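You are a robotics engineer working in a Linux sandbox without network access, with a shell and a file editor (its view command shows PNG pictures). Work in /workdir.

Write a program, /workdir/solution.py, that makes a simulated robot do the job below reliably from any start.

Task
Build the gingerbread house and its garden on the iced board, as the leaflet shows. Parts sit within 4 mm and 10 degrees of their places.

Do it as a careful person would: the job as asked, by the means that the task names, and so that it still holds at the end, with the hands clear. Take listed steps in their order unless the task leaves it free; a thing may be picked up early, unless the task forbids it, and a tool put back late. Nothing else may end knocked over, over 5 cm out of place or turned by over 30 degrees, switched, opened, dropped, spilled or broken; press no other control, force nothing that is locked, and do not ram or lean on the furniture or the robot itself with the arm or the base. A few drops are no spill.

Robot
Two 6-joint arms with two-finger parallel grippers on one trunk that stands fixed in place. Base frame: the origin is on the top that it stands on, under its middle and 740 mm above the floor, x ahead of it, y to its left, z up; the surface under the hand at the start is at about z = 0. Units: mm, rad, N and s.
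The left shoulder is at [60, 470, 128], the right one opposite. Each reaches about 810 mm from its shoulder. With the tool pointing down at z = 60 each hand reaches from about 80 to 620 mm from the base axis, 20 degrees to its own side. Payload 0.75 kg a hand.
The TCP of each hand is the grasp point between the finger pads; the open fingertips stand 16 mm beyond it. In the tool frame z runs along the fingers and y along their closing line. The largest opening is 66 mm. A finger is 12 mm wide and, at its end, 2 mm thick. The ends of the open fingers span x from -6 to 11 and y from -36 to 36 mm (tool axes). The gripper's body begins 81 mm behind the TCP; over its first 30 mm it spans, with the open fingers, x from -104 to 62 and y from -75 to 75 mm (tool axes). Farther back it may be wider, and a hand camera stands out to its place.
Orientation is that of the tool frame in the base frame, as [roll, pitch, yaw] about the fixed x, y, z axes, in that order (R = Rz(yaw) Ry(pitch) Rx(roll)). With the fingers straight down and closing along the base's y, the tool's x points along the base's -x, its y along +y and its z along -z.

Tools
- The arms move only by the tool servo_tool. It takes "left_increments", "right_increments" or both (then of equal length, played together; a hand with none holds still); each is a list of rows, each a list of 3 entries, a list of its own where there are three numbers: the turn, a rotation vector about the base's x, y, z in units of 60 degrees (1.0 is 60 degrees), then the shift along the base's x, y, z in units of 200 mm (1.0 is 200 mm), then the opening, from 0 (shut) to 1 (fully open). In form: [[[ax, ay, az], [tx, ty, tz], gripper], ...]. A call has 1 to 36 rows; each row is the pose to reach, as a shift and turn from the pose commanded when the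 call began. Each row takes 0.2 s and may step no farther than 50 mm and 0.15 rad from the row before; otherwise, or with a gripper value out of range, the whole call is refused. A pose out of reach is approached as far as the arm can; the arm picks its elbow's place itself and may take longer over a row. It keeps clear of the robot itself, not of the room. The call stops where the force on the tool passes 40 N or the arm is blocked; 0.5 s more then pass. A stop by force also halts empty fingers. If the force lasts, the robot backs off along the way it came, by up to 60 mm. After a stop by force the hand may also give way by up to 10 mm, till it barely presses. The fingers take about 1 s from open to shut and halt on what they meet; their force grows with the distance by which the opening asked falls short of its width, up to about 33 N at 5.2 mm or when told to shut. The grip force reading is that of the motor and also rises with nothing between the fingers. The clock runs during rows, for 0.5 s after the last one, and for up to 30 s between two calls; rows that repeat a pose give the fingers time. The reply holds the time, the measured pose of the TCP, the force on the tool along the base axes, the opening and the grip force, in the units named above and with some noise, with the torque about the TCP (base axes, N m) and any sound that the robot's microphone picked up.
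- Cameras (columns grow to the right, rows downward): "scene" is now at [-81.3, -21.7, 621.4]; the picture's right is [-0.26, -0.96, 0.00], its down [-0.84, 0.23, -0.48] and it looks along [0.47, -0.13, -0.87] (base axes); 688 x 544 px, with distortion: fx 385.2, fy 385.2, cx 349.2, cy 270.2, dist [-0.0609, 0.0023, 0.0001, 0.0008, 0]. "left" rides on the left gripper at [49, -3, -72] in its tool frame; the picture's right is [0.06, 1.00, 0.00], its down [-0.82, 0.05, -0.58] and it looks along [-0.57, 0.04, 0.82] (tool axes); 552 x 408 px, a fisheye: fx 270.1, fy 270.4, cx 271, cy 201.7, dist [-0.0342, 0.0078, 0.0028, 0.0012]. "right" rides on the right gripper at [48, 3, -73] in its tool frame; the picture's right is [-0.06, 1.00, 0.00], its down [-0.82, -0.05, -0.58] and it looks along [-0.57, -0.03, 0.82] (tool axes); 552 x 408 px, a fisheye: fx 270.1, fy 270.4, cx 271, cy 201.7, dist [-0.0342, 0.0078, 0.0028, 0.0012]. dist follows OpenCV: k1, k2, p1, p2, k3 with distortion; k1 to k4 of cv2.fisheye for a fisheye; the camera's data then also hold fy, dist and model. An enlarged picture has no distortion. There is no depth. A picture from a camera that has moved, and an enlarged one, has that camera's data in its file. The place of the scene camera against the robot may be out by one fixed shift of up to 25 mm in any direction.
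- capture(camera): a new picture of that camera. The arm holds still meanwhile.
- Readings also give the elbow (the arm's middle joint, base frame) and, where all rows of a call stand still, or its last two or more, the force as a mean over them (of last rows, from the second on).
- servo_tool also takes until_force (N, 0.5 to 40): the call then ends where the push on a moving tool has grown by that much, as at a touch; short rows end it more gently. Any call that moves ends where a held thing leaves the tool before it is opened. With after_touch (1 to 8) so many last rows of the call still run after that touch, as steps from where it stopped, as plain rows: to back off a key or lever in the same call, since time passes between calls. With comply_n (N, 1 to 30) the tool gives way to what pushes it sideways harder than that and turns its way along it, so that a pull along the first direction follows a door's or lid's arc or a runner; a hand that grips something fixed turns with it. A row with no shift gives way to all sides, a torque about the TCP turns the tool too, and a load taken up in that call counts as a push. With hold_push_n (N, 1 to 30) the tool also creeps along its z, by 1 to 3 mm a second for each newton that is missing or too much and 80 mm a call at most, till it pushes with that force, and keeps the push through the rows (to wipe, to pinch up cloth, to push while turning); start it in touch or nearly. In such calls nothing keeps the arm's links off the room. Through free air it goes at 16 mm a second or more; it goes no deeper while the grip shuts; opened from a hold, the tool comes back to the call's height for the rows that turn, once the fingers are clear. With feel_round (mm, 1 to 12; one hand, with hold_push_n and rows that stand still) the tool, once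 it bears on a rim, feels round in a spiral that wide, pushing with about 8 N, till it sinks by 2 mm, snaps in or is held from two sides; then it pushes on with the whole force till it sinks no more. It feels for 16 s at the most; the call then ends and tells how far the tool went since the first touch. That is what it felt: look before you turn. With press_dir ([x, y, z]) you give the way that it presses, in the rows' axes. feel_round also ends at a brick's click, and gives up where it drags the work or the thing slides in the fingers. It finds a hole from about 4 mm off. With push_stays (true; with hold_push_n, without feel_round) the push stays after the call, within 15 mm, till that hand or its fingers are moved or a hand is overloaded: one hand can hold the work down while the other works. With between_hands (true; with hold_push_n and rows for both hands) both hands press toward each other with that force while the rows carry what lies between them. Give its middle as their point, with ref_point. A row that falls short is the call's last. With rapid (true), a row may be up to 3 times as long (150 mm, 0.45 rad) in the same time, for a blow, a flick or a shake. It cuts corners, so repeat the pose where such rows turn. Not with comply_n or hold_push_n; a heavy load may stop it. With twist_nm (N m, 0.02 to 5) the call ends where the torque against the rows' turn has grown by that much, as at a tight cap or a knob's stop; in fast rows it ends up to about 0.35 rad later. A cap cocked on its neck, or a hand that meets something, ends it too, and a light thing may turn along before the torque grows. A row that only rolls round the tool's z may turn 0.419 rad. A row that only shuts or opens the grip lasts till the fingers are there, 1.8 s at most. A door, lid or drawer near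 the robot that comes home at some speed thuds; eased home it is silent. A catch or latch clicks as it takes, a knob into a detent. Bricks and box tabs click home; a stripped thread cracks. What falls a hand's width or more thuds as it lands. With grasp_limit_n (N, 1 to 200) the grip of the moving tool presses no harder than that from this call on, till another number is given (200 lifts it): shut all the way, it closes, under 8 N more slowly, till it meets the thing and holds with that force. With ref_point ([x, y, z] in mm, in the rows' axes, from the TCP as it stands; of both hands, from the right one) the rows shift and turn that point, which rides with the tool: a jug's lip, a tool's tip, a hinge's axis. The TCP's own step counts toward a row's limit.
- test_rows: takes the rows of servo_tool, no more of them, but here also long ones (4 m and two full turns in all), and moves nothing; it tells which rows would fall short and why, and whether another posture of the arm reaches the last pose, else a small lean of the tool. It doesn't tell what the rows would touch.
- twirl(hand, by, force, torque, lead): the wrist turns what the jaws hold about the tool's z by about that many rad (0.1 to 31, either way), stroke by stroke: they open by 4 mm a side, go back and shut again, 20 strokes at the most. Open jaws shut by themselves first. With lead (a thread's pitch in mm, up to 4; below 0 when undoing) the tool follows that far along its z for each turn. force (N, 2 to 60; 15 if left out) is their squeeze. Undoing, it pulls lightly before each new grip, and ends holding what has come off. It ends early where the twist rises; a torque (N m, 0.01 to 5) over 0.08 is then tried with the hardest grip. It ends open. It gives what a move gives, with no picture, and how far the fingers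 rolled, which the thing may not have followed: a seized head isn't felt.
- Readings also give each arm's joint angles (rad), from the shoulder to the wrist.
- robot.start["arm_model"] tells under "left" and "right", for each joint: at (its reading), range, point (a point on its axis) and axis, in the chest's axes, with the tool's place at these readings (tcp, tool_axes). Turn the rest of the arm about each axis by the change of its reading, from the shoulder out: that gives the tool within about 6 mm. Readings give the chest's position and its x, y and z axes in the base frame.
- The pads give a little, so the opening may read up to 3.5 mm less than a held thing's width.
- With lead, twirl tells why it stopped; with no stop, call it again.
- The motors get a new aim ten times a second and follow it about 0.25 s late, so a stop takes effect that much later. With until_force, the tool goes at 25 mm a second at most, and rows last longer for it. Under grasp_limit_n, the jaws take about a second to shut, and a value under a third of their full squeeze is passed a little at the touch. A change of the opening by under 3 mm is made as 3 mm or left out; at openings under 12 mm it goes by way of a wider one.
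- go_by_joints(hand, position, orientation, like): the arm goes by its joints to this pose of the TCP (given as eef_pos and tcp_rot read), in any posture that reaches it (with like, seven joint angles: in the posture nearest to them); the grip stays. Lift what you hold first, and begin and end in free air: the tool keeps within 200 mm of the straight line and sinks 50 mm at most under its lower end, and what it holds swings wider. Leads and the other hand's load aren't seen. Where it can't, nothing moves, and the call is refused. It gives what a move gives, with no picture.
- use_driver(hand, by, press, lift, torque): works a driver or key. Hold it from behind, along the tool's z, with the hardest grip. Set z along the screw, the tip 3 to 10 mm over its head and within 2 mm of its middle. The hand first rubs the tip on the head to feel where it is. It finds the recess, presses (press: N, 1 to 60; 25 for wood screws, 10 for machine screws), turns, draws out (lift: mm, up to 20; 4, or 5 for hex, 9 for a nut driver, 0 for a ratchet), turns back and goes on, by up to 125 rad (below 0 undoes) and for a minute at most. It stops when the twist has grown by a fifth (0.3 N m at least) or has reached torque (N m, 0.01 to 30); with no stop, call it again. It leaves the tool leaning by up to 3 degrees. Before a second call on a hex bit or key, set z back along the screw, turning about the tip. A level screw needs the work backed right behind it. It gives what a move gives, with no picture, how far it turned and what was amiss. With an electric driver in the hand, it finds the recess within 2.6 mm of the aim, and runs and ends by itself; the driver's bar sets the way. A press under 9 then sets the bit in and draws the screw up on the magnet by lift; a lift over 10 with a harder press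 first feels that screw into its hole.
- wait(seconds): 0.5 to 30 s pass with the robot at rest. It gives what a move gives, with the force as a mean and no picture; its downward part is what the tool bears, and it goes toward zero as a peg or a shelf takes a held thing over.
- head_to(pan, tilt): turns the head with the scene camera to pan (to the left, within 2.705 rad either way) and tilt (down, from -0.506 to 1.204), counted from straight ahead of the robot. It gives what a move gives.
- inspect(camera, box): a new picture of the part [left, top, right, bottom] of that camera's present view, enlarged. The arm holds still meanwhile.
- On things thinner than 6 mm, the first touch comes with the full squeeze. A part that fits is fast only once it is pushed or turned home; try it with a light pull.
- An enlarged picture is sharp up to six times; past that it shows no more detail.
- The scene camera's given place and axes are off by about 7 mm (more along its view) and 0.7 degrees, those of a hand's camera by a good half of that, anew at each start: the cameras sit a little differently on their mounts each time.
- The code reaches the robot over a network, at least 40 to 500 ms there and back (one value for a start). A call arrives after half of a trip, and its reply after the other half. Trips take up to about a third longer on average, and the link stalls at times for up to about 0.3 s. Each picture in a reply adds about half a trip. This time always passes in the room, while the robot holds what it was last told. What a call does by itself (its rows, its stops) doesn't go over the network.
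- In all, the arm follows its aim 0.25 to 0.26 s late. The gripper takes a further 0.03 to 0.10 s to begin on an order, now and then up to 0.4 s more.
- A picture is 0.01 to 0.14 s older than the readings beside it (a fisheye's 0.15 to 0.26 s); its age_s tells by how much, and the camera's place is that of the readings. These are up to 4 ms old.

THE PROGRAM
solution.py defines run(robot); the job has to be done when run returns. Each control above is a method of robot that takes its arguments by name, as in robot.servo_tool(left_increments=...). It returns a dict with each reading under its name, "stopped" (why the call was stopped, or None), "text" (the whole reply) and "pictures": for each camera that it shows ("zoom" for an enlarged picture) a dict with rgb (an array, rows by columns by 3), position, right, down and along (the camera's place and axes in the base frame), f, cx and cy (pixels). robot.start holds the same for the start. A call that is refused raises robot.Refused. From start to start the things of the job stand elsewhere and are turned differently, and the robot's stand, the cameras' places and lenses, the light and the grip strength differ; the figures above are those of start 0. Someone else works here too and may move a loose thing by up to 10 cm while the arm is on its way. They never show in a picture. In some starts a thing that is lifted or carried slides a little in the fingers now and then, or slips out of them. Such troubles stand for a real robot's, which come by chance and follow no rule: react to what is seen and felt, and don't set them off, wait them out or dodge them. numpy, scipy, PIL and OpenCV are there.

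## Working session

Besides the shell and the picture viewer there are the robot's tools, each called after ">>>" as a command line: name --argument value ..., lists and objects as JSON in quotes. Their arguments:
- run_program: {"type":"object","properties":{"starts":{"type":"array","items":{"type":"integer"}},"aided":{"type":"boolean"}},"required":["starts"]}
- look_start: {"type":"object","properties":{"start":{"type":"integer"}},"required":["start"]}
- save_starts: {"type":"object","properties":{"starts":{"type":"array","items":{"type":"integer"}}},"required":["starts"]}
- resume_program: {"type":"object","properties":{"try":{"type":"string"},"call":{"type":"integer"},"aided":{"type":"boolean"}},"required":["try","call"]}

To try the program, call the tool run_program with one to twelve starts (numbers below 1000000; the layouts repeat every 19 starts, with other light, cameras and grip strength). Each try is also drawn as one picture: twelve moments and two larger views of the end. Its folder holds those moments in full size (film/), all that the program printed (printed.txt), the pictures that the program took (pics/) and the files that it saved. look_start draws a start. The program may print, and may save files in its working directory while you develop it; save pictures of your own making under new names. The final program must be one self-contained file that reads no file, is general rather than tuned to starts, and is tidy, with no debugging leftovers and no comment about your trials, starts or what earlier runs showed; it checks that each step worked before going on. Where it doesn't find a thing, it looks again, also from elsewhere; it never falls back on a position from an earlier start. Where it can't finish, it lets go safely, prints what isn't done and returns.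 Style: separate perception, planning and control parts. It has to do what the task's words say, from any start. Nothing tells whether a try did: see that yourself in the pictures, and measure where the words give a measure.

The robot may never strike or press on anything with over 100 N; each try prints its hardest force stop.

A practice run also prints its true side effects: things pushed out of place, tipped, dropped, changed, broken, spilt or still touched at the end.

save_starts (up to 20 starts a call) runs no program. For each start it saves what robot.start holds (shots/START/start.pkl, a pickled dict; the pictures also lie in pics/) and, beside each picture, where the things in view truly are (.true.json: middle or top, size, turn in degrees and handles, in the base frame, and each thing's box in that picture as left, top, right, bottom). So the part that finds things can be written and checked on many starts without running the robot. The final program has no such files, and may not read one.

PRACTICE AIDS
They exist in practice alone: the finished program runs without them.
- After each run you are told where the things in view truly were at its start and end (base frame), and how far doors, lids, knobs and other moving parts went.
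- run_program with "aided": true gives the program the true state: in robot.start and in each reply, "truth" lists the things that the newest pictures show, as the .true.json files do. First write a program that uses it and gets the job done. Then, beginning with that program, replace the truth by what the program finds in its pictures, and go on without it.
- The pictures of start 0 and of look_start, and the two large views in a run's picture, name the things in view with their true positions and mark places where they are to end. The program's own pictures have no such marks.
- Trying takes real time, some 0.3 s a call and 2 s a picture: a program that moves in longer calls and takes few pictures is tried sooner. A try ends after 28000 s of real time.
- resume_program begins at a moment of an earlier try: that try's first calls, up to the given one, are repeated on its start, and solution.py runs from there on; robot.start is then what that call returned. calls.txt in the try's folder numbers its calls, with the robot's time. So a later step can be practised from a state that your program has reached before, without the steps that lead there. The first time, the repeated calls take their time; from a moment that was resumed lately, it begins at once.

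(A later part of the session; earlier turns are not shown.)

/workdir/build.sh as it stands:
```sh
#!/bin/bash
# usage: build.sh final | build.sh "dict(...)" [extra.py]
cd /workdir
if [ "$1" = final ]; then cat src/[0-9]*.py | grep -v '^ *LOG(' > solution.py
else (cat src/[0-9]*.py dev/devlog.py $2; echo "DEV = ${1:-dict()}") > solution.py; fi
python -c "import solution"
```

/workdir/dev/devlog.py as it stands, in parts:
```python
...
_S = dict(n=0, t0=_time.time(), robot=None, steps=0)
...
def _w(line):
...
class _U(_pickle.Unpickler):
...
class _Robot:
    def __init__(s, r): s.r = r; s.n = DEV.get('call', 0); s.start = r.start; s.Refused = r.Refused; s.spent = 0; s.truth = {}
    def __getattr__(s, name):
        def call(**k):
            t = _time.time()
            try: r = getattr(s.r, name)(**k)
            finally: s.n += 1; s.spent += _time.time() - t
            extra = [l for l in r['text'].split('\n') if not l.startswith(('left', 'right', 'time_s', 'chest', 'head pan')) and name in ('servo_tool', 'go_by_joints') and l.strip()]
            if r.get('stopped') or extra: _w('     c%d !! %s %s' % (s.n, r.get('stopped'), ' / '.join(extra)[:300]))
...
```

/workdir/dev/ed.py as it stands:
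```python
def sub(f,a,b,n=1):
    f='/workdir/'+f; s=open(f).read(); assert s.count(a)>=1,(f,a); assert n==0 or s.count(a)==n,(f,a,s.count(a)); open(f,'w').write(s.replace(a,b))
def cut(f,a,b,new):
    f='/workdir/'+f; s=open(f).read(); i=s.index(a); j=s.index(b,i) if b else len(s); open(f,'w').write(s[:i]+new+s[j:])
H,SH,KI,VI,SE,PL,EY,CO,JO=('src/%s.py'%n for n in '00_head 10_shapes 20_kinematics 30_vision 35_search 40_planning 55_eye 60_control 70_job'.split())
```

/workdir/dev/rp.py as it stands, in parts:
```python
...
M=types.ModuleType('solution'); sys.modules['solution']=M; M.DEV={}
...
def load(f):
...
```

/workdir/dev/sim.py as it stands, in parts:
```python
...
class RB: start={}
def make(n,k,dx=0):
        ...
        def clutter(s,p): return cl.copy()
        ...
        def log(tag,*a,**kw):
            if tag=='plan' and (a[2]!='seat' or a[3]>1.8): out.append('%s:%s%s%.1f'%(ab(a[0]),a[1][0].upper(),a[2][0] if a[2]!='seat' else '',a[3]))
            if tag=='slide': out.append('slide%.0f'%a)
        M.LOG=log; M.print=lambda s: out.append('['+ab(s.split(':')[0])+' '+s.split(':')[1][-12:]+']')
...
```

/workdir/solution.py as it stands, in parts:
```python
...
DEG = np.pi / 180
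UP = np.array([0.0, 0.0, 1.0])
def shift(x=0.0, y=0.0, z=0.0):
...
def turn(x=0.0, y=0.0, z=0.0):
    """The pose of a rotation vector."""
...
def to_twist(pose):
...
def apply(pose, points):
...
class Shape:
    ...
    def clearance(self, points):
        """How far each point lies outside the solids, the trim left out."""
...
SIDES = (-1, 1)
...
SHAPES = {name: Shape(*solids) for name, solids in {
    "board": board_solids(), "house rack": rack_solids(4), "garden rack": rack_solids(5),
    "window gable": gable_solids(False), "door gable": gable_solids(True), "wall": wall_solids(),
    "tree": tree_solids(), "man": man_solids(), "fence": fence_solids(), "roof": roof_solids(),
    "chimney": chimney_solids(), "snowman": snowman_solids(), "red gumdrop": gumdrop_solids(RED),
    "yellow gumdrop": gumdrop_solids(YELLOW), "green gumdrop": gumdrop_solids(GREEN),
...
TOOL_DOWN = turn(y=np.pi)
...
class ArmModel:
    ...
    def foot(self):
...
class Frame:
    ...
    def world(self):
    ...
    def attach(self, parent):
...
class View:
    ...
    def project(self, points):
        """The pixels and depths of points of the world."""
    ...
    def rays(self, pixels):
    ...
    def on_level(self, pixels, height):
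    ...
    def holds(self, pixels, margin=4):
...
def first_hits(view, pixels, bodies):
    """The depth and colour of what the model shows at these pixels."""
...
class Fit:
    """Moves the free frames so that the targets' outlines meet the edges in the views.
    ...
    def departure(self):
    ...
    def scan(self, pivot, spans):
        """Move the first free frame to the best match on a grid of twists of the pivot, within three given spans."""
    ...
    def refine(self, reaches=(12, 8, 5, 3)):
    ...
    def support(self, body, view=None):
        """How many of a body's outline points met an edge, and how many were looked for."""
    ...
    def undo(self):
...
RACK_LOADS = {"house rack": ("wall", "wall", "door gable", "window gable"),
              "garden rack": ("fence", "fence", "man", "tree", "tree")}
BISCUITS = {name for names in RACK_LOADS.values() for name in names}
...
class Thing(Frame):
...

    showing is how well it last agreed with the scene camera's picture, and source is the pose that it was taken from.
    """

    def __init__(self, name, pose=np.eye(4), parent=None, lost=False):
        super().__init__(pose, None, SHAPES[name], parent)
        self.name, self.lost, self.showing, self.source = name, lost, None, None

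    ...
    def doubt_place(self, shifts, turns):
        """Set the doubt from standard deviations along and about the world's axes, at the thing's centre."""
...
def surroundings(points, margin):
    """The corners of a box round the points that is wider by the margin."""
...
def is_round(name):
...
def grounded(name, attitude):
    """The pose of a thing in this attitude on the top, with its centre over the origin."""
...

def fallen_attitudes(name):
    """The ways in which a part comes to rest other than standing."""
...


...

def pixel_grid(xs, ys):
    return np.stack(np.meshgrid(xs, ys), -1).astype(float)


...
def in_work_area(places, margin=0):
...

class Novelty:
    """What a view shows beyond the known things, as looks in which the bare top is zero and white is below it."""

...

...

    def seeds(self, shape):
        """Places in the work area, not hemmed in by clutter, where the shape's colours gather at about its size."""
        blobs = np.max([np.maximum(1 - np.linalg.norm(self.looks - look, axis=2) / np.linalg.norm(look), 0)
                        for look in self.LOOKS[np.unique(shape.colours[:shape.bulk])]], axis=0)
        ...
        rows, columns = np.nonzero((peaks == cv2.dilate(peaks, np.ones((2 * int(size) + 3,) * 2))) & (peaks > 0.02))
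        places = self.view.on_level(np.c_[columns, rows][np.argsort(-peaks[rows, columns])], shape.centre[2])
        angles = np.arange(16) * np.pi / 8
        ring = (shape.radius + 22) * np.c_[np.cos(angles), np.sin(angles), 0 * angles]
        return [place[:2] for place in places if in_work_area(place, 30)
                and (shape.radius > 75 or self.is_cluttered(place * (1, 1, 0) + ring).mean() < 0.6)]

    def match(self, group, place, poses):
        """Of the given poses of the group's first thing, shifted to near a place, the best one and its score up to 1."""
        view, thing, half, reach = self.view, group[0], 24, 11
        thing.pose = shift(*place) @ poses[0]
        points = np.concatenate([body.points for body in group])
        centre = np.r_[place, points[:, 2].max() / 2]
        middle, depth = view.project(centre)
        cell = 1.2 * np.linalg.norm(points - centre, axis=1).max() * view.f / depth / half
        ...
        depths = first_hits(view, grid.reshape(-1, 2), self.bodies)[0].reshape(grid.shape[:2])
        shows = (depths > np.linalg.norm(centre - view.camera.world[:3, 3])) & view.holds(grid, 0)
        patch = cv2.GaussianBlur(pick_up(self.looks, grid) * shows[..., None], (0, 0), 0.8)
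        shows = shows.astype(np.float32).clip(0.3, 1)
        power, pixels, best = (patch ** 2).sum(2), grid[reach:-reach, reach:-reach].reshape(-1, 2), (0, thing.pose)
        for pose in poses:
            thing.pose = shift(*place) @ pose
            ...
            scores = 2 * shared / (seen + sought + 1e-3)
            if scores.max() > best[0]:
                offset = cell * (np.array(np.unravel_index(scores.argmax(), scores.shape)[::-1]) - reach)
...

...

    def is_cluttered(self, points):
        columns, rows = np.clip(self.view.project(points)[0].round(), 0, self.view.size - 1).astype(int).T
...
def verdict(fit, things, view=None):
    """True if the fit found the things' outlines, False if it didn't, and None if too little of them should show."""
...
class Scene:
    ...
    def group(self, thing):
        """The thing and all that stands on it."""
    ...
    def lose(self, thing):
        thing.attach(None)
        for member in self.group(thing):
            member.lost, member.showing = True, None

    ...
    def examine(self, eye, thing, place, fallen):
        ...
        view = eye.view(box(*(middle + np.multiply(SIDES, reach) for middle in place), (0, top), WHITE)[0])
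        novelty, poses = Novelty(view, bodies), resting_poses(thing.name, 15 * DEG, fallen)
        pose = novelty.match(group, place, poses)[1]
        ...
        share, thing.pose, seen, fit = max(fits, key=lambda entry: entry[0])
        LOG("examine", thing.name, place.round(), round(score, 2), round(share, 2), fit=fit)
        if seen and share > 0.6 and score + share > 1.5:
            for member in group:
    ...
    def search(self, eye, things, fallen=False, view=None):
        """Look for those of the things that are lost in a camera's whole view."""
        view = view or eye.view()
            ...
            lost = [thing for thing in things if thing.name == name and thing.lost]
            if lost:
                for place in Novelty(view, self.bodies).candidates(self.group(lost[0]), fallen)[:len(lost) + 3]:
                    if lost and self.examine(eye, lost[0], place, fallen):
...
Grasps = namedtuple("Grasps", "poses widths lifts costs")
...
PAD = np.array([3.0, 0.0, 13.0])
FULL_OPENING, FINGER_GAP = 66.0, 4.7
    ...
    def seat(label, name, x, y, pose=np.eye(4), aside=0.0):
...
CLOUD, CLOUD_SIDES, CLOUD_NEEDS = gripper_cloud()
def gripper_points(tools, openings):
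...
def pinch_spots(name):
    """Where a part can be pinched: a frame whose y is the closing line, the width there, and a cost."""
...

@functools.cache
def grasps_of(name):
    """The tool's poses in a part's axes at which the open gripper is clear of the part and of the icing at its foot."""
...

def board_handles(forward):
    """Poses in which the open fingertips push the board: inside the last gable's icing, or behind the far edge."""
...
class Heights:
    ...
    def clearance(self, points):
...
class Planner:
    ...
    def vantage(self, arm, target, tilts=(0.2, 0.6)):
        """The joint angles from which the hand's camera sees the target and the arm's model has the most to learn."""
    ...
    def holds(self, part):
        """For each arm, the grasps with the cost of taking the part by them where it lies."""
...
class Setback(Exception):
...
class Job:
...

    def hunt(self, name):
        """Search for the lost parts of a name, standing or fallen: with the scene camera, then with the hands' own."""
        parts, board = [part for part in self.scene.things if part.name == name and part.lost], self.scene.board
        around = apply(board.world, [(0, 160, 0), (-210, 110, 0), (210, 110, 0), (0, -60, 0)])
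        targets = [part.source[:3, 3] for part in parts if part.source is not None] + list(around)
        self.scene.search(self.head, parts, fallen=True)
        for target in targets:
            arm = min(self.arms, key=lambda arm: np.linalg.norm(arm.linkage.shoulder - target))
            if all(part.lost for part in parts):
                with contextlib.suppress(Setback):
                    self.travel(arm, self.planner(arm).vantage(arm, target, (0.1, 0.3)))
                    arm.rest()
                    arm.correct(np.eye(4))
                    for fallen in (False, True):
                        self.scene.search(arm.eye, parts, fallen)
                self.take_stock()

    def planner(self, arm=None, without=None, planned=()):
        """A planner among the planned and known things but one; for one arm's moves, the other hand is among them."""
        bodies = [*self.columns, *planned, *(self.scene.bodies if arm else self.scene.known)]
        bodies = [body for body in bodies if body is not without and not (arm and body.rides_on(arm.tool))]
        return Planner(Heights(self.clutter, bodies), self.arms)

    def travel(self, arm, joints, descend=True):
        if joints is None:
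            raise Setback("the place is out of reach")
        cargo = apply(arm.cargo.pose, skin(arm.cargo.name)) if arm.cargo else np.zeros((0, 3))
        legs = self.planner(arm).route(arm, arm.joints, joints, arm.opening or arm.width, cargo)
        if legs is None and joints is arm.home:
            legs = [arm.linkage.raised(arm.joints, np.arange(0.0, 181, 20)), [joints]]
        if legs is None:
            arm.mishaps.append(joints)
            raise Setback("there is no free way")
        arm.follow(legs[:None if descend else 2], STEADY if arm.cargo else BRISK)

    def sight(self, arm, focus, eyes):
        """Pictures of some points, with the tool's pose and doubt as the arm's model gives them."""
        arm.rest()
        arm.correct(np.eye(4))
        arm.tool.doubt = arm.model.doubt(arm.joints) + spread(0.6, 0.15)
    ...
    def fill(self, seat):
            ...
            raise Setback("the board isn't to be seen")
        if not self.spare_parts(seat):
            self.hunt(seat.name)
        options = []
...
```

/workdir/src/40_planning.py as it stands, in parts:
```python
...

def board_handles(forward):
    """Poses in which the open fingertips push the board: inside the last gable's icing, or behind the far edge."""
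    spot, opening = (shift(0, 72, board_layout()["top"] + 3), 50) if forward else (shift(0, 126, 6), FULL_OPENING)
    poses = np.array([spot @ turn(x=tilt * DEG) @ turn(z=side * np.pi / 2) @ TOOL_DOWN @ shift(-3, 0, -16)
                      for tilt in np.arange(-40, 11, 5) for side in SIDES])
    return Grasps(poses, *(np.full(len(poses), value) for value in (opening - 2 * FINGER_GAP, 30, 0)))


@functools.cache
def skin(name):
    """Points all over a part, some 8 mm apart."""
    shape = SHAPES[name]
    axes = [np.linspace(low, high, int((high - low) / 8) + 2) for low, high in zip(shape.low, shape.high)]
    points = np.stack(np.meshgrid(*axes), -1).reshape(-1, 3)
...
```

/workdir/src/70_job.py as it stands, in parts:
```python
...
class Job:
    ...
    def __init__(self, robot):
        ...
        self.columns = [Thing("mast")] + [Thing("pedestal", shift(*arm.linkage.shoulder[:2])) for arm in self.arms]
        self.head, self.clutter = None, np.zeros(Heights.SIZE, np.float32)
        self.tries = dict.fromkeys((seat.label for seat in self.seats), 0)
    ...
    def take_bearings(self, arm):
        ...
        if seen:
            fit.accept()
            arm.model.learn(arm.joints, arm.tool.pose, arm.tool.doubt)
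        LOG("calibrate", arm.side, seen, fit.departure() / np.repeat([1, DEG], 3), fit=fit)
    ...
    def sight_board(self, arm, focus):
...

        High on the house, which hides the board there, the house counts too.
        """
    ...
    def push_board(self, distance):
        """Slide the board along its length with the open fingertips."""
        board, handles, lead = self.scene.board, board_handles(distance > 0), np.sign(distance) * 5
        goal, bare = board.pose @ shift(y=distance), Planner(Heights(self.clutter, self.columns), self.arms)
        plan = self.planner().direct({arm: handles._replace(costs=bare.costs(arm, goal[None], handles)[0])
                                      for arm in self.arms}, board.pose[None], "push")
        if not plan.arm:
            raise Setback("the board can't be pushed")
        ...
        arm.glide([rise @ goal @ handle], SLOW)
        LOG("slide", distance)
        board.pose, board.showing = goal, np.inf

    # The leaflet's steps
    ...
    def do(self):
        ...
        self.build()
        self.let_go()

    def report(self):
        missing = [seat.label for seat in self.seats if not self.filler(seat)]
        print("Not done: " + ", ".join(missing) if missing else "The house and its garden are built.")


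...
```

```bash
cd /workdir; cat > /tmp/e3.py <<'EOF'
exec(open('/workdir/dev/ed.py').read())
cut(SE,'def fallen_attitudes(name):','def pixel_grid','''def attitudes(name, fallen):
    """The ways in which a thing stands, or comes to rest after a fall, by itself or against something."""
    lying = turn(x=np.pi / 2)
    if not fallen:
        return [np.eye(4)]
    if name in BISCUITS:
        return [turn(x=lean * DEG) for lean in (0, 20, 55, 90, 120)] + [lying @ turn(z=side * 0.6) for side in SIDES]
    if name == "roof":
        return [np.eye(4), turn(x=0.4), turn(y=0.5), turn(y=1.0)]
    return [np.eye(4), lying] + [turn(y=np.pi / 2), turn(x=np.pi)] * (name == "chimney")


def resting_poses(name, attitude, step):
    """The different poses of a thing in an attitude over the origin, with its yaw in steps."""
    span = 2 * np.pi
    if abs(attitude[2, 2]) > 0.999 and name not in ("board", *RACK_LOADS):
        span = step if is_round(name) else np.pi
    return [turn(z=yaw) @ grounded(name, attitude) for yaw in np.arange(0, span - step / 2, step)]


''')
sub(SE,'''    def seeds(self, shape):
        """Places in the work area, not hemmed in by clutter, where the shape's colours gather at about its size."""
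''','''    def seeds(self, shape, fallen):
        """Places in the work area, not hemmed in by clutter, where the shape's colours gather at about its size.

        A fallen thing that shows against a known one is taken to lie on something low.
        """
''')
sub(SE,'''        places = self.view.on_level(np.c_[columns, rows][np.argsort(-peaks[rows, columns])], shape.centre[2])
''','''        pixels = np.c_[columns, rows][np.argsort(-peaks[rows, columns])]
        floors = 14.0 * fallen * np.isfinite(first_hits(self.view, pixels, self.bodies)[0])
        places = np.c_[self.view.on_level(pixels, floors[:, None] + (8 if fallen else shape.centre[2]))[:, :2], floors]
''')
sub(SE,"return [place[:2] for place in places if in_work_area(place, 30)","return [place for place in places if in_work_area(place, 30)")
cut(SE,'    def match(self, group, place, poses):','        middle, depth = view.project(centre)','''    def match(self, group, place, poses):
        """Of the given poses of the group's first thing, shifted to near a place, the best one."""
        view, thing, half, reach = self.view, group[0], 24, 11
        thing.pose, eye = shift(*place) @ poses[0], view.camera.world[:3, 3]
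        points = np.concatenate([body.points for body in group])
        centre = np.r_[place[:2], (place[2] + points[:, 2].max()) / 2]
''')
sub(SE,'''        shows = (depths > np.linalg.norm(centre - view.camera.world[:3, 3])) & view.holds(grid, 0)
''','''        low = eye[2] + depths * view.rays(grid)[..., 2] < place[2] + 10
        shows = ((depths > np.linalg.norm(centre - eye)) | low) & view.holds(grid, 0)
''')
sub(SE,'''        power, pixels, best = (patch ** 2).sum(2), grid[reach:-reach, reach:-reach].reshape(-1, 2), (0, thing.pose)
''','''        power, pixels = (patch ** 2).sum(2), grid[reach:-reach, reach:-reach].reshape(-1, 2)
        best = Match(0, place, poses[0])
''')
cut(SE,'            if scores.max() > best[0]:','    def is_cluttered','''            if scores.max() > best.score:
                offset = cell * (np.array(np.unravel_index(scores.argmax(), scores.shape)[::-1]) - reach)
                best = Match(scores.max(), place + view.on_level(middle + offset, centre[2]) - centre, pose)
        return best

    def candidates(self, group, fallen):
        """Likely places of the group's first thing, the best first."""
        name, shape, places = group[0].name, group[0].shape, []
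        poses = [resting_poses(name, attitude, 20 * DEG) for attitude in attitudes(name, fallen)]
        seeds = self.seeds(shape, fallen)[:max(600 // sum(map(len, poses)), 20) if shape.radius < 40 else 8]
        for match in best_first(self.match(group, place, some) for place in seeds for some in poses):
            if match.score > 0.5 and all(np.linalg.norm(match.place - other) > shape.radius / 2 for other in places):
                places.append(match.place)
        return places

    def close_match(self, group, place, attitude):
        rough = self.match(group, place, resting_poses(group[0].name, attitude, 15 * DEG))
        return self.match(group, rough.place, [turn(z=yaw * DEG) @ rough.pose for yaw in range(-9, 10, 3)])

''')
sub(SE,'''class Novelty:
''','''Match = namedtuple("Match", "score place pose")


def best_first(matches):
    return sorted(matches, key=lambda match: -match.score)


class Novelty:
''')
cut(SE,'        novelty, poses = Novelty(view, bodies), resting_poses','        LOG("examine"','''        novelty, loose, fits = Novelty(view, bodies), fallen or not eye.settled, []
        matches = best_first(novelty.close_match(group, place, attitude) for attitude in attitudes(thing.name, fallen))
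        for (score, place, pose), quarter in itertools.product(matches[:4], range(4 if thing is self.board else 1)):
            thing.pose = shift(*place) @ pose @ turn(z=quarter * np.pi / 2)
            thing.doubt_place((8, 8, 15 if loose else 0.2), 8 if loose else (0.1, 0.1, 8))
            fit = Fit([thing], [(view, group)], bodies + group).scan(shift(*thing.centre), (12, 12, 0, 0, 0, 6))
            fit.refine((24, 16) * fallen + (12, 8, 5, 3))
            met, sought = np.sum([fit.support(member) for member in group], axis=0)
            fits.append((met / (sought + 10), score, thing.pose, verdict(fit, group), fit))
        share, score, thing.pose, seen, fit = max(fits, key=lambda entry: entry[0])
''')
sub(SE,"if seen and share > 0.6 and score + share > 1.5:","if seen and share > 0.57 and score + share > 1.45:")
sub(SE,'''        """Look for those of the things that are lost in a camera's whole view."""''','''        """Look for those of the things that are lost in a camera's whole view. No biscuit stands by itself."""''')
sub(SE,"            if lost:\n                for place in Novelty","            if lost and (fallen or name not in BISCUITS):\n                for place in Novelty")
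sub(SE,'''    showing is how well it last agreed with the scene camera's picture, and source is the pose that it was taken from.
''','''    showing is how well it last agreed with the scene camera's picture, source is the pose that it was taken from,
    and haunts are the places where it was lost.
''')
sub(SE,"self.name, self.lost, self.showing, self.source = name, lost, None, None","self.name, self.lost, self.showing, self.source, self.haunts = name, lost, None, None, []")
sub(SE,'''        thing.attach(None)
        for member''','''        thing.attach(None)
        thing.haunts.insert(0, thing.centre * (1, 1, 0))
        for member''')
# job
cut(JO,'    def hunt(self, name):','    def planner(self','''    def hunt(self, name):
        """Search for the lost parts of a name, standing or fallen: with the scene camera, then with the hands' own."""
        parts, board = [part for part in self.scene.things if part.name == name and part.lost], self.scene.board
        around = apply(board.world, [(0, 160, 0), (-210, 110, 0), (210, 110, 0), (0, -60, 0)])
        self.scene.search(self.head, parts, fallen=True)
        for target in [place for part in parts for place in part.haunts[:1]] + list(around):
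            if all(part.lost for part in parts):
                with contextlib.suppress(Setback):
                    eye = self.overlook(target).eye
                    for fallen in (False, True):
                        self.scene.search(eye, parts, fallen)
                self.take_stock()
        for part in parts:
            if not part.lost:
                self.study(part)

    def overlook(self, place):
        """Bring a hand's camera over a place. Gives the arm."""
        for arm in sorted(self.arms, key=lambda arm: np.linalg.norm(arm.linkage.shoulder - place)):
            if (joints := self.planner(arm).vantage(arm, place, (0.1, 0.3))) is not None:
                self.travel(arm, joints)
                self.sight(arm, place[None], [])
                return arm
        raise Setback("no hand can look there")

    def study(self, part):
        """Fix the pose of a part that may lie anyhow, from the pictures of two cameras."""
        focus = surroundings(part.points, 25)
        views = [self.head.view(focus)]
        arm = self.overlook(part.centre)
        views.append(arm.eye.view(focus))
        part.doubt_place(8, 6)
        fit = Fit([part, arm.tool], [(view, [part]) for view in views], self.scene.known).refine((30, 20, 12, 8, 5, 3))
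        LOG("study", part.name, fit.departure()[:6] / np.repeat([1, DEG], 3), to_twist(part.pose), fit=fit, part=part)
        if not verdict(fit, [part], views[1]):
            fit.undo()
        self.take_stock()

''')
sub(JO,'''        if not self.spare_parts(seat):
            self.hunt(seat.name)''','''        if not self.cargo() and any(part.lost and part.name == seat.name for part in self.scene.things):
            self.hunt(seat.name)''')
# planning
cut(PL,'@functools.cache\ndef grasps_of','def board_handles','''def edge_spots(name):
    """Where a biscuit that lies flat can be taken by two edges: a frame whose y is the closing line, and the width."""
    spots = {"wall": [(0, 29.8, 90, 59.6), (18, 29.8, 90, 59.6)], "fence": [(0, 10, 0, 57.8), (8, 18.4, 90, 36.9)],
             "tree": [(0, 34.3, 0, 39.4), (0, 6.5, 0, 24)], "man": [(0, 41, 0, 49), (0, 57, 0, 23)],
             "door gable": [(0, 77, 90, 53.5), (31.5, 24, 0, 36.8)], "window gable": [(64.5, 46.7, 90, 15.5)]}
    return [(shift(x, 0, z) @ turn(y=angle * DEG) @ turn(z=np.pi / 2), width)
            for offset, z, angle, width in spots.get(name, []) for x in {offset, -offset}]


def tools_at(spot, tilts):
    return [spot @ turn(y=tilt * DEG) @ TOOL_DOWN @ turn(z=flip) @ shift(*-PAD) for tilt in tilts for flip in (0, np.pi)]


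def pinches(name):
    """The grasps of a part that stands, with the fingertips clear of the icing at its foot."""
    tilts = range(-60, 61, 12) if is_round(name) or name == "roof" else range(-120, 121, 10)
    lifts = np.arange(30, 150, 5)
    for spot, width, cost in pinch_spots(name):
        for pose in tools_at(spot, tilts):
            if name not in BISCUITS:
                lowest = 8.0 if name == "roof" else 6.2
                pose = shift(z=max(lowest - gripper_points(pose, width)[:10, 2].min(), 0)) @ pose
            shut = gripper_points(pose, 0)[:80] + lifts[:, None, None] * UP
            is_clear = SHAPES[name].clearance(shut.reshape(-1, 3)).reshape(len(lifts), -1).min(1) > 5
            yield pose, width, lifts[is_clear.argmax()], cost


def edge_grips(name):
    """The grasps of a biscuit that lies flat, with the fingertips just clear of what it lies on."""
    for spot, width in edge_spots(name):
        for pose in tools_at(spot, (-110, -90, -70, 70, 90, 110)):
            way = np.sign(pose[1, 2])
            yield shift(y=way * (1.9 - (way * gripper_points(pose, width)[:10, 1]).max())) @ pose, width, 30, 3


@functools.cache
def grasps_of(name):
    """The tool's poses in a part's axes at which the open gripper is clear of the part."""
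    found = [(pose, width, *rest) for pose, width, *rest in (*pinches(name), *edge_grips(name))
             if (SHAPES[name].clearance(gripper_points(pose, width + 2 * FINGER_GAP)) > 0.5 * CLOUD_NEEDS).all()]
    return Grasps(*map(np.array, zip(*found)))


''')
EOF
python /tmp/e3.py; ./build.sh "dict()"; python - <<'EOF'
import sys; sys.path.insert(0,'/workdir')
import solution as S, numpy as np
for n in S.BISCUITS:
    g=S.grasps_of(n); e=g.costs==3; print(n,len(g.poses),e.sum(),np.unique(g.widths[e],return_counts=True))
EOF
grep -n "resting_poses\|fallen_att" src/*.py dev/*.py
```

```text
fence 336 36 (array([36.9, 57.8]), array([24, 12]))
door gable 252 36 (array([36.8, 53.5]), array([24, 12]))
window gable 240 24 (array([15.5]), array([24]))
man 224 24 (array([23., 49.]), array([12, 12]))
wall 236 36 (array([59.6]), array([36]))
tree 324 24 (array([24. , 39.4]), array([12, 12]))
src/35_search.py:76:def resting_poses(name, attitude, step):
src/35_search.py:212:        poses = [resting_poses(name, attitude, 20 * DEG) for attitude in attitudes(name, fallen)]
src/35_search.py:220:        rough = self.match(group, place, resting_poses(group[0].name, attitude, 15 * DEG))
```

```bash
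cd /workdir; cat > /tmp/e4.py <<'EOF'
exec(open('/workdir/dev/ed.py').read())
sub(SE,"fits.append((met / (sought + 10), score,","fits.append((met / max(sought, 1), score,")
sub(SE,"max(fits, key=lambda entry: entry[0])\n        LOG(\"examine\"","max(fits, key=lambda entry: entry[0] + entry[1])\n        LOG(\"examine\"")
sub(SE,"if seen and share > 0.57 and score + share > 1.45:","if seen and share > 0.6 and score + share > 1.5:")
sub(JO,"        board.pose, board.showing = goal, np.inf\n","        board.pose, board.showing, self.advanced = goal, np.inf, self.advanced + distance\n")
sub(JO,"self.head, self.clutter = None, np.zeros(Heights.SIZE, np.float32)","self.head, self.clutter, self.advanced = None, np.zeros(Heights.SIZE, np.float32), 0")
sub(JO,'''        self.let_go()

    def report''','''        self.let_go()
        if self.advanced > 40:
            self.attempt("board", self.push_board, 20 - self.advanced)
            self.check_work()

    def report''')
EOF
python /tmp/e4.py; cd dev; python sim.py 2:0 2:1 2:2 2:3 9:0 9:1 9:2 9:3 2>&1 | cut -c1-250
```

```text
2:0 x214 21s s:Rt0.0 yg:Rt0.0 rg:Rt0.0 slide100 gg:R2.2 slide-80 
2:1 x214 19s s:Rt0.0 yg:Rt0.0 rg:Rt0.0 slide100 gg:R2.1 slide-80 
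2:2 x314 21s s:Rt0.0 yg:Rt0.0 rg:Rt0.0 slide120 [b 't be pushed] 
2:3 x214 19s s:Rt0.0 yg:Rt0.0 rg:Rt0.0 slide100 gg:R2.1 slide-80 
9:0 x329 24s s:Rt0.0 rg:Lt0.0 yg:Rt0.0 slide120 t:Rh3.2 [b 't be pushed] 
9:1 x329 24s s:Rt0.0 rg:Lt0.0 yg:Rt0.0 slide120 w:R3.2 t:Rh3.2 rg:Lt2.7 [b 't be pushed] 
9:2 x329 25s s:Rt0.0 rg:Lt0.0 yg:Rt0.0 slide120 w:Lh3.3 t:Rh3.2 rg:Lt2.7 [b 't be pushed] 
9:3 x329 24s s:Rt0.0 rg:Lt0.0 yg:Rt0.0 slide120 t:Rh3.2 rg:L1.9 [b 't be pushed] 
```

```bash
cd /workdir; ls runs/019_start21/film | tail -3; python - <<'EOF'
import cv2,glob,numpy as np
ims=[]
for r in ('019_start21','019_start28'):
    f=sorted(glob.glob(f'/workdir/runs/{r}/film/*'))
    print(f[-3:])
    for g in f[-2:]:
        im=cv2.imread(g); ims.append(cv2.resize(im,(int(im.shape[1]*420/im.shape[0]),420)))
W=max(ims[0].shape[1]+ims[1].shape[1],ims[2].shape[1]+ims[3].shape[1])
cv2.imwrite('v/a.png',np.vstack([np.pad(np.hstack(ims[i:i+2]),((0,0),(0,W-ims[i].shape[1]-ims[i+1].shape[1]),(0,0))) for i in (0,2)]))
EOF
```

```text
09_898s.png
10_1108s.png
11_1262s.png
['/workdir/runs/019_start21/film/09_898s.png', '/workdir/runs/019_start21/film/10_1108s.png', '/workdir/runs/019_start21/film/11_1262s.png']
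['/workdir/runs/019_start28/film/09_912s.png', '/workdir/runs/019_start28/film/10_1126s.png', '/workdir/runs/019_start28/film/11_1293s.png']
```

View /workdir/v/a.png

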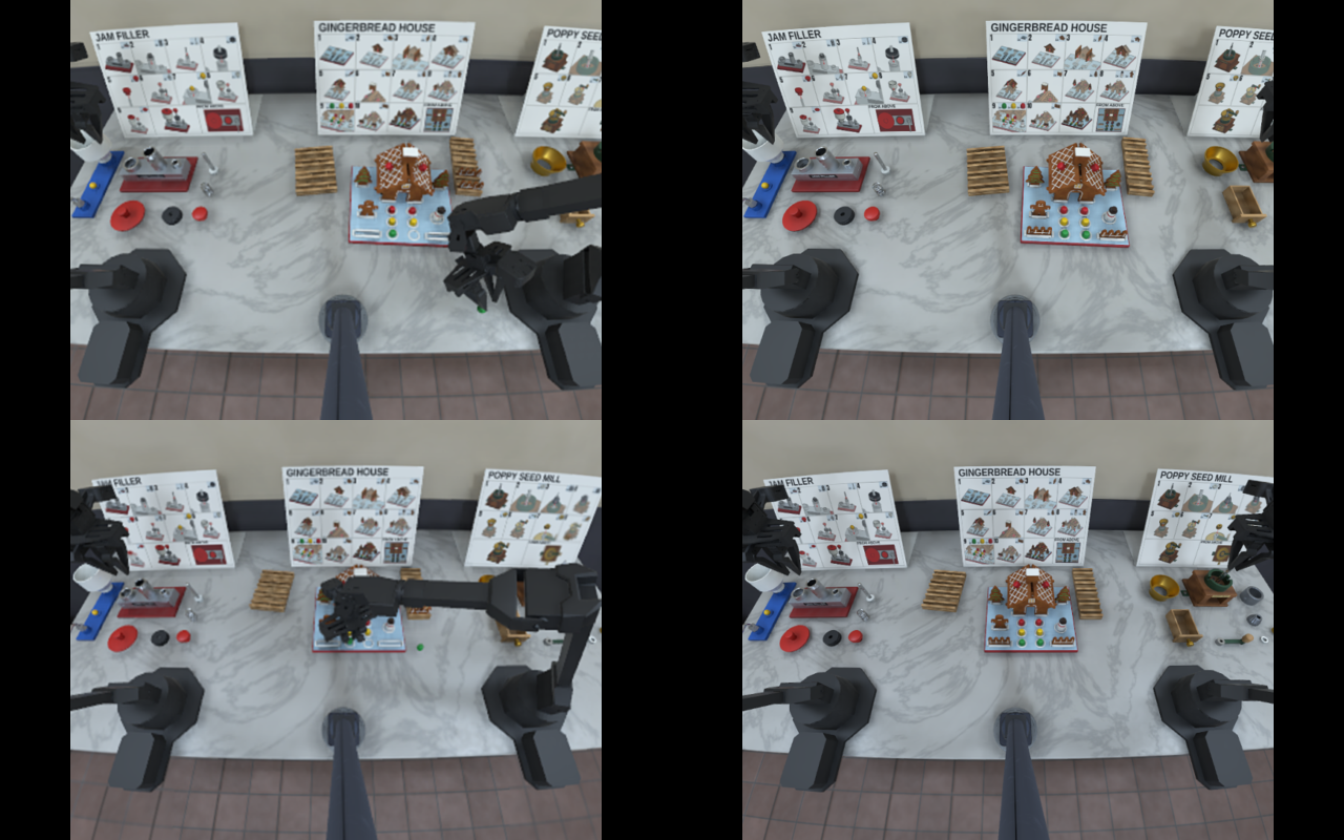

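```bash
cd /workdir; cat > /tmp/e5.py <<'EOF'
exec(open('/workdir/dev/ed.py').read())
cut(PL,'def board_handles(forward):','@functools.cache\ndef skin','''def board_handles(forward):
    """Poses in which the fingertips push the board: open inside the last gable's icing, or behind the far edge."""
    if forward:
        spot, opening = shift(0, 72, board_layout()["top"] + 3), 50
        leans = itertools.product(range(-40, 11, 5), [0], (-90, 90))
    else:
        spot, opening = shift(0, 128, 5), 14
        leans = itertools.product(range(-36, 1, 6), range(-45, 46, 15), range(0, 360, 30))
    poses = np.array([spot @ turn(x * DEG, y * DEG) @ turn(z=z * DEG) @ TOOL_DOWN @ shift(-3, 0, -16) for x, y, z in leans])
    return Grasps(poses, *(np.full(len(poses), value) for value in (opening - 2 * FINGER_GAP, 30, 0)))


''')
EOF
python /tmp/e5.py; cd dev; sed -i "s/if tag=='plan' and (a\[2\]!='seat' or a\[3\]>1.8)/if tag=='plan' and (a[2]!='seat' or a[3]>1.8)/" sim.py; sed -i 's/LOG("slide", distance)/LOG("slide", distance, plan.cost, arm.side, to_twist(handle))/' ../src/70_job.py; sed -i "s/out.append('slide%.0f'%a)/out.append('slide%.0f(%.1f %s %s)'%a)/" sim.py; python sim.py 2:0 2:2 9:0 9:1 9:2 9:3 2>&1 | cut -c1-300
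```

```text
2:0 x214 22s s:Rt0.0 yg:Rt0.0 rg:Rt0.0 slide100(0.4 right [ 0.   75.   32.3  -2.22  2.22  0.  ]) gg:R2.2 slide-80(2.1 right [ -0.   133.4   20.36   1.93   1.93  -0.52]) 
2:2 x214 22s s:Rt0.0 yg:Rt0.0 rg:Rt0.0 slide120(0.4 right [ 0.   75.   32.3  -2.22  2.22  0.  ]) slide-100(3.5 right [ -1.5  132.13  20.67   2.39   1.38  -0.29]) 
9:0 x329 26s s:Rt0.0 rg:Lt0.0 yg:Rt0.0 slide120(0.4 right [ 0.   75.   32.3  -2.22  2.22  0.  ]) t:Rh3.2 [b 't be pushed] 
9:1 x329 27s s:Rt0.0 rg:Lt0.0 yg:Rt0.0 slide120(0.4 right [ 0.   75.   32.3  -2.22  2.22  0.  ]) w:R3.2 t:Rh3.2 rg:Lt2.7 [b 't be pushed] 
9:2 x329 26s s:Rt0.0 rg:Lt0.0 yg:Rt0.0 slide120(0.4 right [ 0.   75.   32.3  -2.22  2.22  0.  ]) w:Lh3.3 t:Rh3.2 rg:Lt2.7 [b 't be pushed] 
9:3 x329 24s s:Rt0.0 rg:Lt0.0 yg:Rt0.0 slide120(0.4 right [ 0.   75.   32.3  -2.22  2.22  0.  ]) t:Rh3.2 rg:L1.9 [b 't be pushed] 
```

```bash
cd /workdir/dev; cat > t9.py <<'EOF'
from sim import *
for run,call in (('019_start28',None),('019_start21',None)):
    fs=sorted(glob.glob(f'/workdir/runs/{run}/state/*.pkl'),key=lambda f:int(os.path.basename(f)[:-4]))
    job=M._U(open(fs[-1],'rb')).load(); b=job.scene.board
    print(run,to_twist(b.pose))
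    P=job.planner(); H=P.heights
    for x in (-120,-60,0,60,120):
        pts=apply(b.pose,[(x,y,0) for y in range(100,300,12)]); c=H.cells(pts); print(x,H.levels[c[:,0],c[:,1],0].round())
    h=board_handles(False)
    for arm in job.arms:
        tools=b.pose@h.poses; j=arm.model.joints(tools); room=arm.linkage.room(j); lee=P.leeway(arm,j,14.)
        bare=Planner(Heights(job.clutter,job.columns),job.arms)
        c2=bare.costs(arm,(b.pose@shift(y=-100))[None],h)[0]; c1=P.costs(arm,b.pose[None],h)[0]
        print(arm.side,(room>.02).sum(),(lee>.7).sum(),lee.max(),np.isfinite(c2).sum(),np.isfinite(c1).sum(),(c1+c2).min())
EOF
python t9.py
```

```text
019_start28 [320.8 -53.   -0.3  -0.    0.   -1.6]
-120 [ 13.  13.   0.   0.   0.   0.   0.   0.   0.   0.   0.   0.  54.  79. 104. 130. 155.]
-60 [ 75.  13.   0.   0.   0.   0.   0.   0.   0.   0.  60.  85. 111. 136. 161. 186. 211.]
0 [ 13.  13.   0.   0.   0.   0.   0.   0.   0.   0.   0.   0.  54.  79. 104. 130. 155.]
60 [ 76.  13.   0.   0.   0.   0.   0.   0.   0.   0.   0.  60.  85. 111. 136. 161. 186.]
120 [ 13.  13.   0.   0.   0.   0.   0.   0.   0.   0.  54.  79. 104. 130. 155. 180. 205.]
left 68 0 -0.46708011627197266 39 0 inf
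right 199 0 0.2970297038555145 119 0 inf
019_start21 [ 300.4 -158.3   -0.4   -0.    -0.    -1.6]
-120 [ 13.  13.   0.   0.   0.   0.   0.   0.   0.   0.   0.   0.  48.  73.  98. 123. 148.]
-60 [ 76.  13.   0.   0.   0.   0.   0.   0.   0.   0.   0.   0.   0.  63.  89. 114. 139.]
0 [ 13.  13.   0.   0.   0.   0.   0.   0.   0.   0.   0.   0.   0.   0.  57.  82. 108.]
60 [ 77.  13.   0.   0.   0.   0.   0.   0.   0.   0.   0.   0.   0.  57.  82. 108. 133.]
120 [ 13.  13.   0.   0.   0.   0.   0.   0.   0.   0.   0.   0.   0.   0.  70.  95. 120.]
left 0 0 -1.0240068435668945 2 0 inf
right 405 2 0.8759124279022217 131 2 2.591437846988664
```

```bash
cd /workdir/dev; cat > t9.py <<'EOF'
from sim import *
for n in range(19):
  for k in (0,1,2,3,4,5):
    job=make(n,k); a0=job.awkwardness(0)
    if a0>1.8:
        out=[]
        for d in range(0,141,20):
            s='%.1f'%job.awkwardness(d)
            if d>=60 and a0>2.5:
                planned=job.preview(d); P=Planner(Heights(job.clutter,job.columns+planned),job.arms); h=board_handles(False)
                bare=Planner(Heights(job.clutter,job.columns),job.arms)
                s+='(%.1f)'%min((P.costs(a,planned[0].pose[None],h)+bare.costs(a,(planned[0].pose@shift(y=20-d))[None],h)).min() for a in job.arms)
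            out.append(s)
        print(n,k,'x%.0f y%.0f'%tuple(job.scene.board.pose[:2,3]),' '.join(out),flush=True)
EOF
python t9.py
```

```text
2 0 x194 y-145 inf inf inf inf(2.1) 1.6(2.1) 0.8(2.1) 0.4(3.5) 0.2(inf)
2 1 x194 y-145 inf inf inf inf(2.1) 1.6(2.1) 0.8(2.1) 0.3(3.5) 0.2(inf)
2 2 x194 y-145 inf inf inf inf(2.1) inf(2.1) 0.9(2.1) 0.4(3.5) 0.2(inf)
2 3 x194 y-145 inf inf inf inf(2.1) 1.6(2.1) 0.8(2.1) 0.4(3.5) 0.2(inf)
2 4 x194 y-145 inf inf inf inf(2.1) 1.7(2.1) 0.9(2.1) 0.4(3.4) 0.2(inf)
2 5 x194 y-145 inf inf inf inf(2.1) inf(2.1) 1.4(2.1) 0.5(3.4) 0.2(inf)
9 0 x209 y-47 inf inf inf inf(2.5) inf(2.8) 1.8(inf) 0.7(inf) 0.3(inf)
9 1 x209 y-47 inf inf inf inf(2.6) inf(2.8) 1.7(inf) 0.6(inf) 0.3(inf)
9 2 x209 y-47 inf inf inf inf(2.5) inf(2.8) 1.8(inf) 0.7(inf) 0.4(inf)
9 3 x209 y-47 inf inf inf inf(2.6) inf(2.8) 1.7(inf) 0.6(inf) 0.3(inf)
9 4 x209 y-47 inf inf inf inf(2.5) inf(2.7) 1.8(inf) 0.7(inf) 0.4(inf)
9 5 x209 y-47 inf inf inf inf(2.5) inf(2.7) 1.9(inf) 0.9(inf) 0.4(inf)
```

```bash
cd /workdir/dev; cat > t9.py <<'EOF'
from sim import *
fs=sorted(glob.glob(f'/workdir/runs/019_start28/state/*.pkl'),key=lambda f:int(os.path.basename(f)[:-4]))
job=M._U(open(fs[-1],'rb')).load(); b=job.scene.board
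import pickle as pk
T=[t for n,T in [pk.load(open('/workdir/runs/019_start28/truth.pkl','rb'))] for t in T]; print([t['name'] for t in T])
cl=job.clutter.copy()
L=list(itertools.product((-20,0,20),range(-40,1,5),range(-60,61,10),range(0,360,15)))
poses=np.array([shift(o,128,5)@turn(x*DEG,y*DEG)@turn(z=z*DEG)@TOOL_DOWN@shift(-3,0,-16) for o,x,y,z in L])
for back,low in ((0,0),(0,25),(20,0),(20,25)):
    job.clutter=np.where(cl>44,cl-low,cl).astype(np.float32); p0=b.pose; b.pose=p0@shift(y=-back); P=job.planner()
    for arm in job.arms:
        j=arm.model.joints(b.pose@poses); j2=arm.model.joints(b.pose@shift(y=-90+back)@poses); ok=np.flatnonzero((arm.linkage.room(j)>.02)&(arm.linkage.room(j2)>.02))
        lee=np.concatenate([P.leeway(arm,j[ok[i:i+500]],4.) for i in range(0,len(ok),500)])
        print(back,low,arm.side,[(L[ok[i]],round(float(lee[i]),2)) for i in np.argsort(-lee)[:4]])
    b.pose=p0
EOF
python t9.py
```

```text
['iced cake board', 'window gable', 'door gable', 'gingerbread wall', 'gingerbread wall', 'gingerbread roof', 'gingerbread roof', 'gingerbread chimney', 'gingerbread tree', 'gingerbread tree', 'gingerbread man', 'sugar snowman', 'gingerbread fence', 'gingerbread fence', 'red gumdrop', 'red gumdrop']
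0 0 left [((-20, -15, -30, 270), 0.64), ((0, -15, -40, 270), 0.42), ((-20, -15, -30, 285), 0.34), ((-20, -10, -30, 270), 0.27)]
0 0 right [((20, -20, 10, 285), 1.02), ((20, -15, 20, 270), 0.95), ((0, -20, 20, 285), 0.77), ((20, -20, 20, 270), 0.74)]
0 25 left [((-20, -15, -30, 270), 0.64), ((-20, -15, -30, 180), 0.55), ((0, -15, -40, 270), 0.42), ((-20, -15, -30, 285), 0.34)]
0 25 right [((20, -20, 10, 285), 1.02), ((20, -15, 20, 270), 0.95), ((20, -15, 20, 180), 0.88), ((20, -20, 10, 15), 0.88)]
20 0 left [((-20, -20, -30, 255), 0.7), ((0, -15, -30, 270), 0.68), ((-20, -15, -30, 270), 0.67), ((-20, -20, -30, 135), 0.61)]
20 0 right [((20, -20, 10, 285), 1.05), ((20, -15, 20, 270), 0.97), ((20, -20, 20, 150), 0.89), ((20, -20, 20, 165), 0.88)]
20 25 left [((-20, -20, -30, 150), 0.73), ((-20, -20, -30, 255), 0.7), ((0, -15, -30, 270), 0.68), ((-20, -15, -30, 270), 0.67)]
20 25 right [((20, -25, 20, 135), 1.12), ((20, -25, 20, 315), 1.11), ((20, -25, 20, 330), 1.09), ((20, -25, 20, 150), 1.07)]
```

```bash
cd /workdir; cat > /tmp/e5.py <<'EOF'
exec(open('/workdir/dev/ed.py').read())
cut(PL,'def board_handles(forward):','@functools.cache\ndef skin','''def board_handles(forward):
    """Poses from which the fingertips push the board, and how far they go before they touch it.

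    To go forward they stand open inside the last gable's icing, and to go back they stand behind the far edge.
    """
    if forward:
        (y, z), opening, lead = (72, board_layout()["top"] + 3), 50, 5
        ways = itertools.product([0], range(-40, 11, 5), [0], (-90, 90))
    else:
        (y, z), opening, lead = (134, 5), 4, -14
        ways = itertools.product((-18, 0, 18), range(-30, -4, 5), range(-30, 31, 10), range(0, 360, 15))
    poses, costs = zip(*((shift(x, y, z) @ turn(pitch * DEG, roll * DEG) @ turn(z=yaw * DEG) @ TOOL_DOWN
                          @ shift(-3, 0, -16), abs(x) / 20) for x, pitch, roll, yaw in ways))
    same = np.ones(len(poses))
    return Grasps(np.array(poses), (opening - 2 * FINGER_GAP) * same, 30 * same, np.array(costs)), lead


''')
sub(JO,'''        """Slide the board along its length with the open fingertips."""
        board, handles, lead = self.scene.board, board_handles(distance > 0), np.sign(distance) * 5
''','''        """Slide the board along its length with the fingertips."""
        board, (handles, lead) = self.scene.board, board_handles(distance > 0)
''')
sub(JO,'''        plan = self.planner().direct({arm: handles._replace(costs=bare.costs(arm, goal[None], handles)[0])
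                                      for arm in self.arms}, board.pose[None], "push")
''','''        holds = {arm: handles._replace(costs=handles.costs + bare.costs(arm, goal[None], handles)[0])
                 for arm in self.arms}
        plan = self.planner().direct(holds, board.pose[None], "push")
''')
sub(JO,"self.push_board, 20 - self.advanced)","self.push_board, 15 - self.advanced)")
EOF
python /tmp/e5.py; cd dev; python sim.py 2:0 2:2 2:5 9:0 9:1 9:2 9:3 2>&1 | cut -c1-300
```

```text
2:0 x209 22s s:Rt0.0 yg:Rt0.0 rg:Rt0.0 slide100(0.4 right [ 0.   75.   32.3  -2.22  2.22  0.  ]) gg:R2.2 slide-85(1.5 right [  9.37 136.65  18.05  -1.38  -2.38   0.8 ]) 
2:2 x209 22s s:Rt0.0 yg:Rt0.0 rg:Rt0.0 slide120(0.4 right [ 0.   75.   32.3  -2.22  2.22  0.  ]) slide-105(2.3 right [ 23.54 135.16  20.26  -2.13  -2.13   0.66]) 
2:5 x209 21s s:Rt0.0 yg:Rt0.0 rg:Rt0.0 slide120(0.4 right [ 0.   75.   32.3  -2.22  2.22  0.  ]) gg:R2.0 slide-105(2.4 right [ 23.54 135.16  20.26  -2.13  -2.13   0.66]) 
9:0 x224 24s s:Rt0.0 rg:Lt0.0 yg:Rt0.0 slide120(0.4 right [ 0.   75.   32.3  -2.22  2.22  0.  ]) t:Rh3.2 slide-105(2.6 right [ 23.53 133.77  20.31  -2.1   -2.1    0.56]) 
9:1 x224 25s s:Rt0.0 rg:Lt0.0 yg:Rt0.0 slide120(0.4 right [ 0.   75.   32.3  -2.22  2.22  0.  ]) w:R3.2 t:Rh3.2 rg:Lt2.7 slide-105(2.6 right [ 23.53 133.77  20.31  -2.1   -2.1    0.56]) 
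9:2 x224 25s s:Rt0.0 rg:Lt0.0 yg:Rt0.0 slide120(0.4 right [ 0.   75.   32.3  -2.22  2.22  0.  ]) w:Lh3.3 t:Rh3.2 rg:Lt2.7 slide-105(2.6 right [ 23.53 133.77  20.31  -2.1   -2.1    0.56]) 
9:3 x224 24s s:Rt0.0 rg:Lt0.0 yg:Rt0.0 slide120(0.4 right [ 0.   75.   32.3  -2.22  2.22  0.  ]) t:Rh3.2 rg:L1.9 slide-105(2.6 right [ 23.53 133.77  20.31  -2.1   -2.1    0.56]) 
```

```bash
cd /workdir; cat > /tmp/e6.py <<'EOF'
exec(open('/workdir/dev/ed.py').read())
cut(JO,"        High on the house, which hides","        fit.accept()\n        return views",'''        Where too little of the board shows, the parts on it count too.
        """
        board, views = self.scene.board, self.sight_both(arm, focus)
        members = self.scene.members(board)
        board.doubt_rest(1)
        fit = Fit([board, arm.tool], [(view, [board]) for view in views], self.scene.bodies).refine()
        if not all(verdict(fit, [board], view) for view in views):
            fit.undo()
            fit = Fit([board, arm.tool], [(view, members) for view in views], self.scene.bodies).refine()
        LOG("  board", fit.departure()[:6] / np.repeat([1, DEG], 3), arm=arm, fit=fit)
        if verdict(fit, members) is False:
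            fit.undo()
            raise Setback("the board isn't where it was")
''')
sub('dev/devlog.py','''            t = _time.time()
            try: r = getattr(s.r, name)(**k)
''','''            t = _time.time()
            if name == 'servo_tool' and DEV.get('drop') and (r := s.drop(k)): return r
            try: r = getattr(s.r, name)(**k)
''')
sub('dev/devlog.py','''    def __getattr__(s, name):''','''    def drop(s, k):
        key = next(key for key in k if key.endswith('increments')); rows = k[key]; job = _S.get('job')
        arm = job and next(a for a in job.arms if key.startswith(a.side))
        if not (arm and arm.cargo and arm.opening == 0 and len(rows) > 2): return None
        rng = _S.setdefault('rng', np.random.default_rng(int(abs(s.start['left_eef_pos'][0] * 1000 + s.start['right_eef_pos'][1] * 77)) + s.n))
        fate = _S.setdefault('fate', {}); part = arm.cargo
        if id(part) not in fate: fate[id(part)] = int(rng.integers(2, 30)) if rng.random() < DEV['drop'](part.name) else 1e9
        at = fate[id(part)]; fate[id(part)] -= len(rows)
        if at >= len(rows): return None
        fate[id(part)] = 1e9; wide = min((arm.width + 14) / 66, 1)
        rows = rows[:at] + [[r[0], r[1], wide] for r in (rows[at:] + rows[-1:] * 2)[:2]]
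        s.r.servo_tool(**{key: rows}); r = s.r.servo_tool(**{key: [[[0, 0, 0], [0, 0, 0], wide]] * 2 + [[[0, 0, 0], [0, 0, 0], 0]]}); s.n += 2
        _w('     c%d DROP %s at %s' % (s.n, part.name, r[arm.side + '_eef_pos']))
        return dict(r, stopped='dropped for a test')
    def __getattr__(s, name):''')
EOF
python /tmp/e6.py; cat > /tmp/x.py <<'EOF'
def _then(job):
    job.seats = leaflet_seats(); job.advanced = 0
    for a in job.arms: a.displays = 0
    for t in job.scene.things + job.scene.grippers: t.haunts = []
    job.check_work(); job.build()
EOF
./build.sh "dict(resume='019_start37',call=167,then=_then,steps=4)" /tmp/x.py
```

```text
(no output)
```

>>> resume_program --try "019_start37" --call 167 --aided true

```text
start 37: the program ran to its end; ended at 504 s after 120 calls; force stops 0; side effects: none; picture: runs/020_start37/film.png
truly, at the start (base frame, mm): iced cake board middle [364.0, -38.0, 11.0], turned -90.0 degrees; window gable middle [468.0, 225.0, 62.0], turned -87.0 degrees; door gable middle [426.0, 223.0, 62.0], turned -87.0 degrees; gingerbread wall middle [342.0, 219.0, 40.0], turned -87.0 degrees; gingerbread wall middle [384.0, 221.0, 40.0], turned -87.0 degrees; gingerbread roof middle [94.0, 118.0, 10.0], turned 172.0 degrees; gingerbread roof middle [262.0, 359.0, 10.0], turned -116.0 degrees; gingerbread chimney middle [556.0, 262.0, 20.0], turned -13.0 degrees; gingerbread tree middle [439.0, -243.0, 50.0], turned -91.0 degrees; gingerbread tree middle [481.0, -243.0, 50.0], turned -91.0 degrees; gingerbread man middle [397.0, -242.0, 44.0], turned -91.0 degrees; sugar snowman middle [129.0, -270.0, 24.0], turned 116.0 degrees; gingerbread fence middle [313.0, -240.0, 29.0], turned -91.0 degrees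; gingerbread fence middle [355.0, -241.0, 29.0], turned -91.0 degrees; red gumdrop middle [200.0, -42.0, 9.0], turned 23.0 degrees; red gumdrop middle [208.0, -181.0, 9.0], turned -113.0 degrees
truly, at the end (base frame, mm): iced cake board middle [364.0, -38.0, 11.0], turned -90.0 degrees; window gable middle [458.0, -39.0, 66.0], turned -90.0 degrees; door gable middle [371.0, -38.0, 66.0], turned -90.0 degrees; gingerbread wall middle [414.0, 6.0, 44.0], turned 0.0 degrees; gingerbread wall middle [414.0, -82.0, 44.0], turned 0.0 degrees; gingerbread roof middle [94.0, 118.0, 10.0], turned 172.0 degrees; gingerbread roof middle [413.0, 1.0, 98.0], turned -91.0 degrees; gingerbread chimney middle [556.0, 262.0, 20.0], turned -13.0 degrees; gingerbread tree middle [439.0, -243.0, 50.0], turned -91.0 degrees; gingerbread tree middle [481.0, -243.0, 50.0], turned -91.0 degrees; gingerbread man middle [397.0, -242.0, 44.0], turned -91.0 degrees; sugar snowman middle [129.0, -270.0, 24.0], turned 116.0 degrees; gingerbread fence middle [313.0, -240.0, 29.0], turned -91.0 degrees; gingerbread fence middle [355.0, -241.0, 29.0], turned -91.0 degrees; red gumdrop middle [200.0, -42.0, 9.0], turned 23.0 degrees; red gumdrop middle [208.0, -181.0, 9.0], turned -113.0 degrees
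real 578 s, robot calls 254 s, cpu 32 s
```

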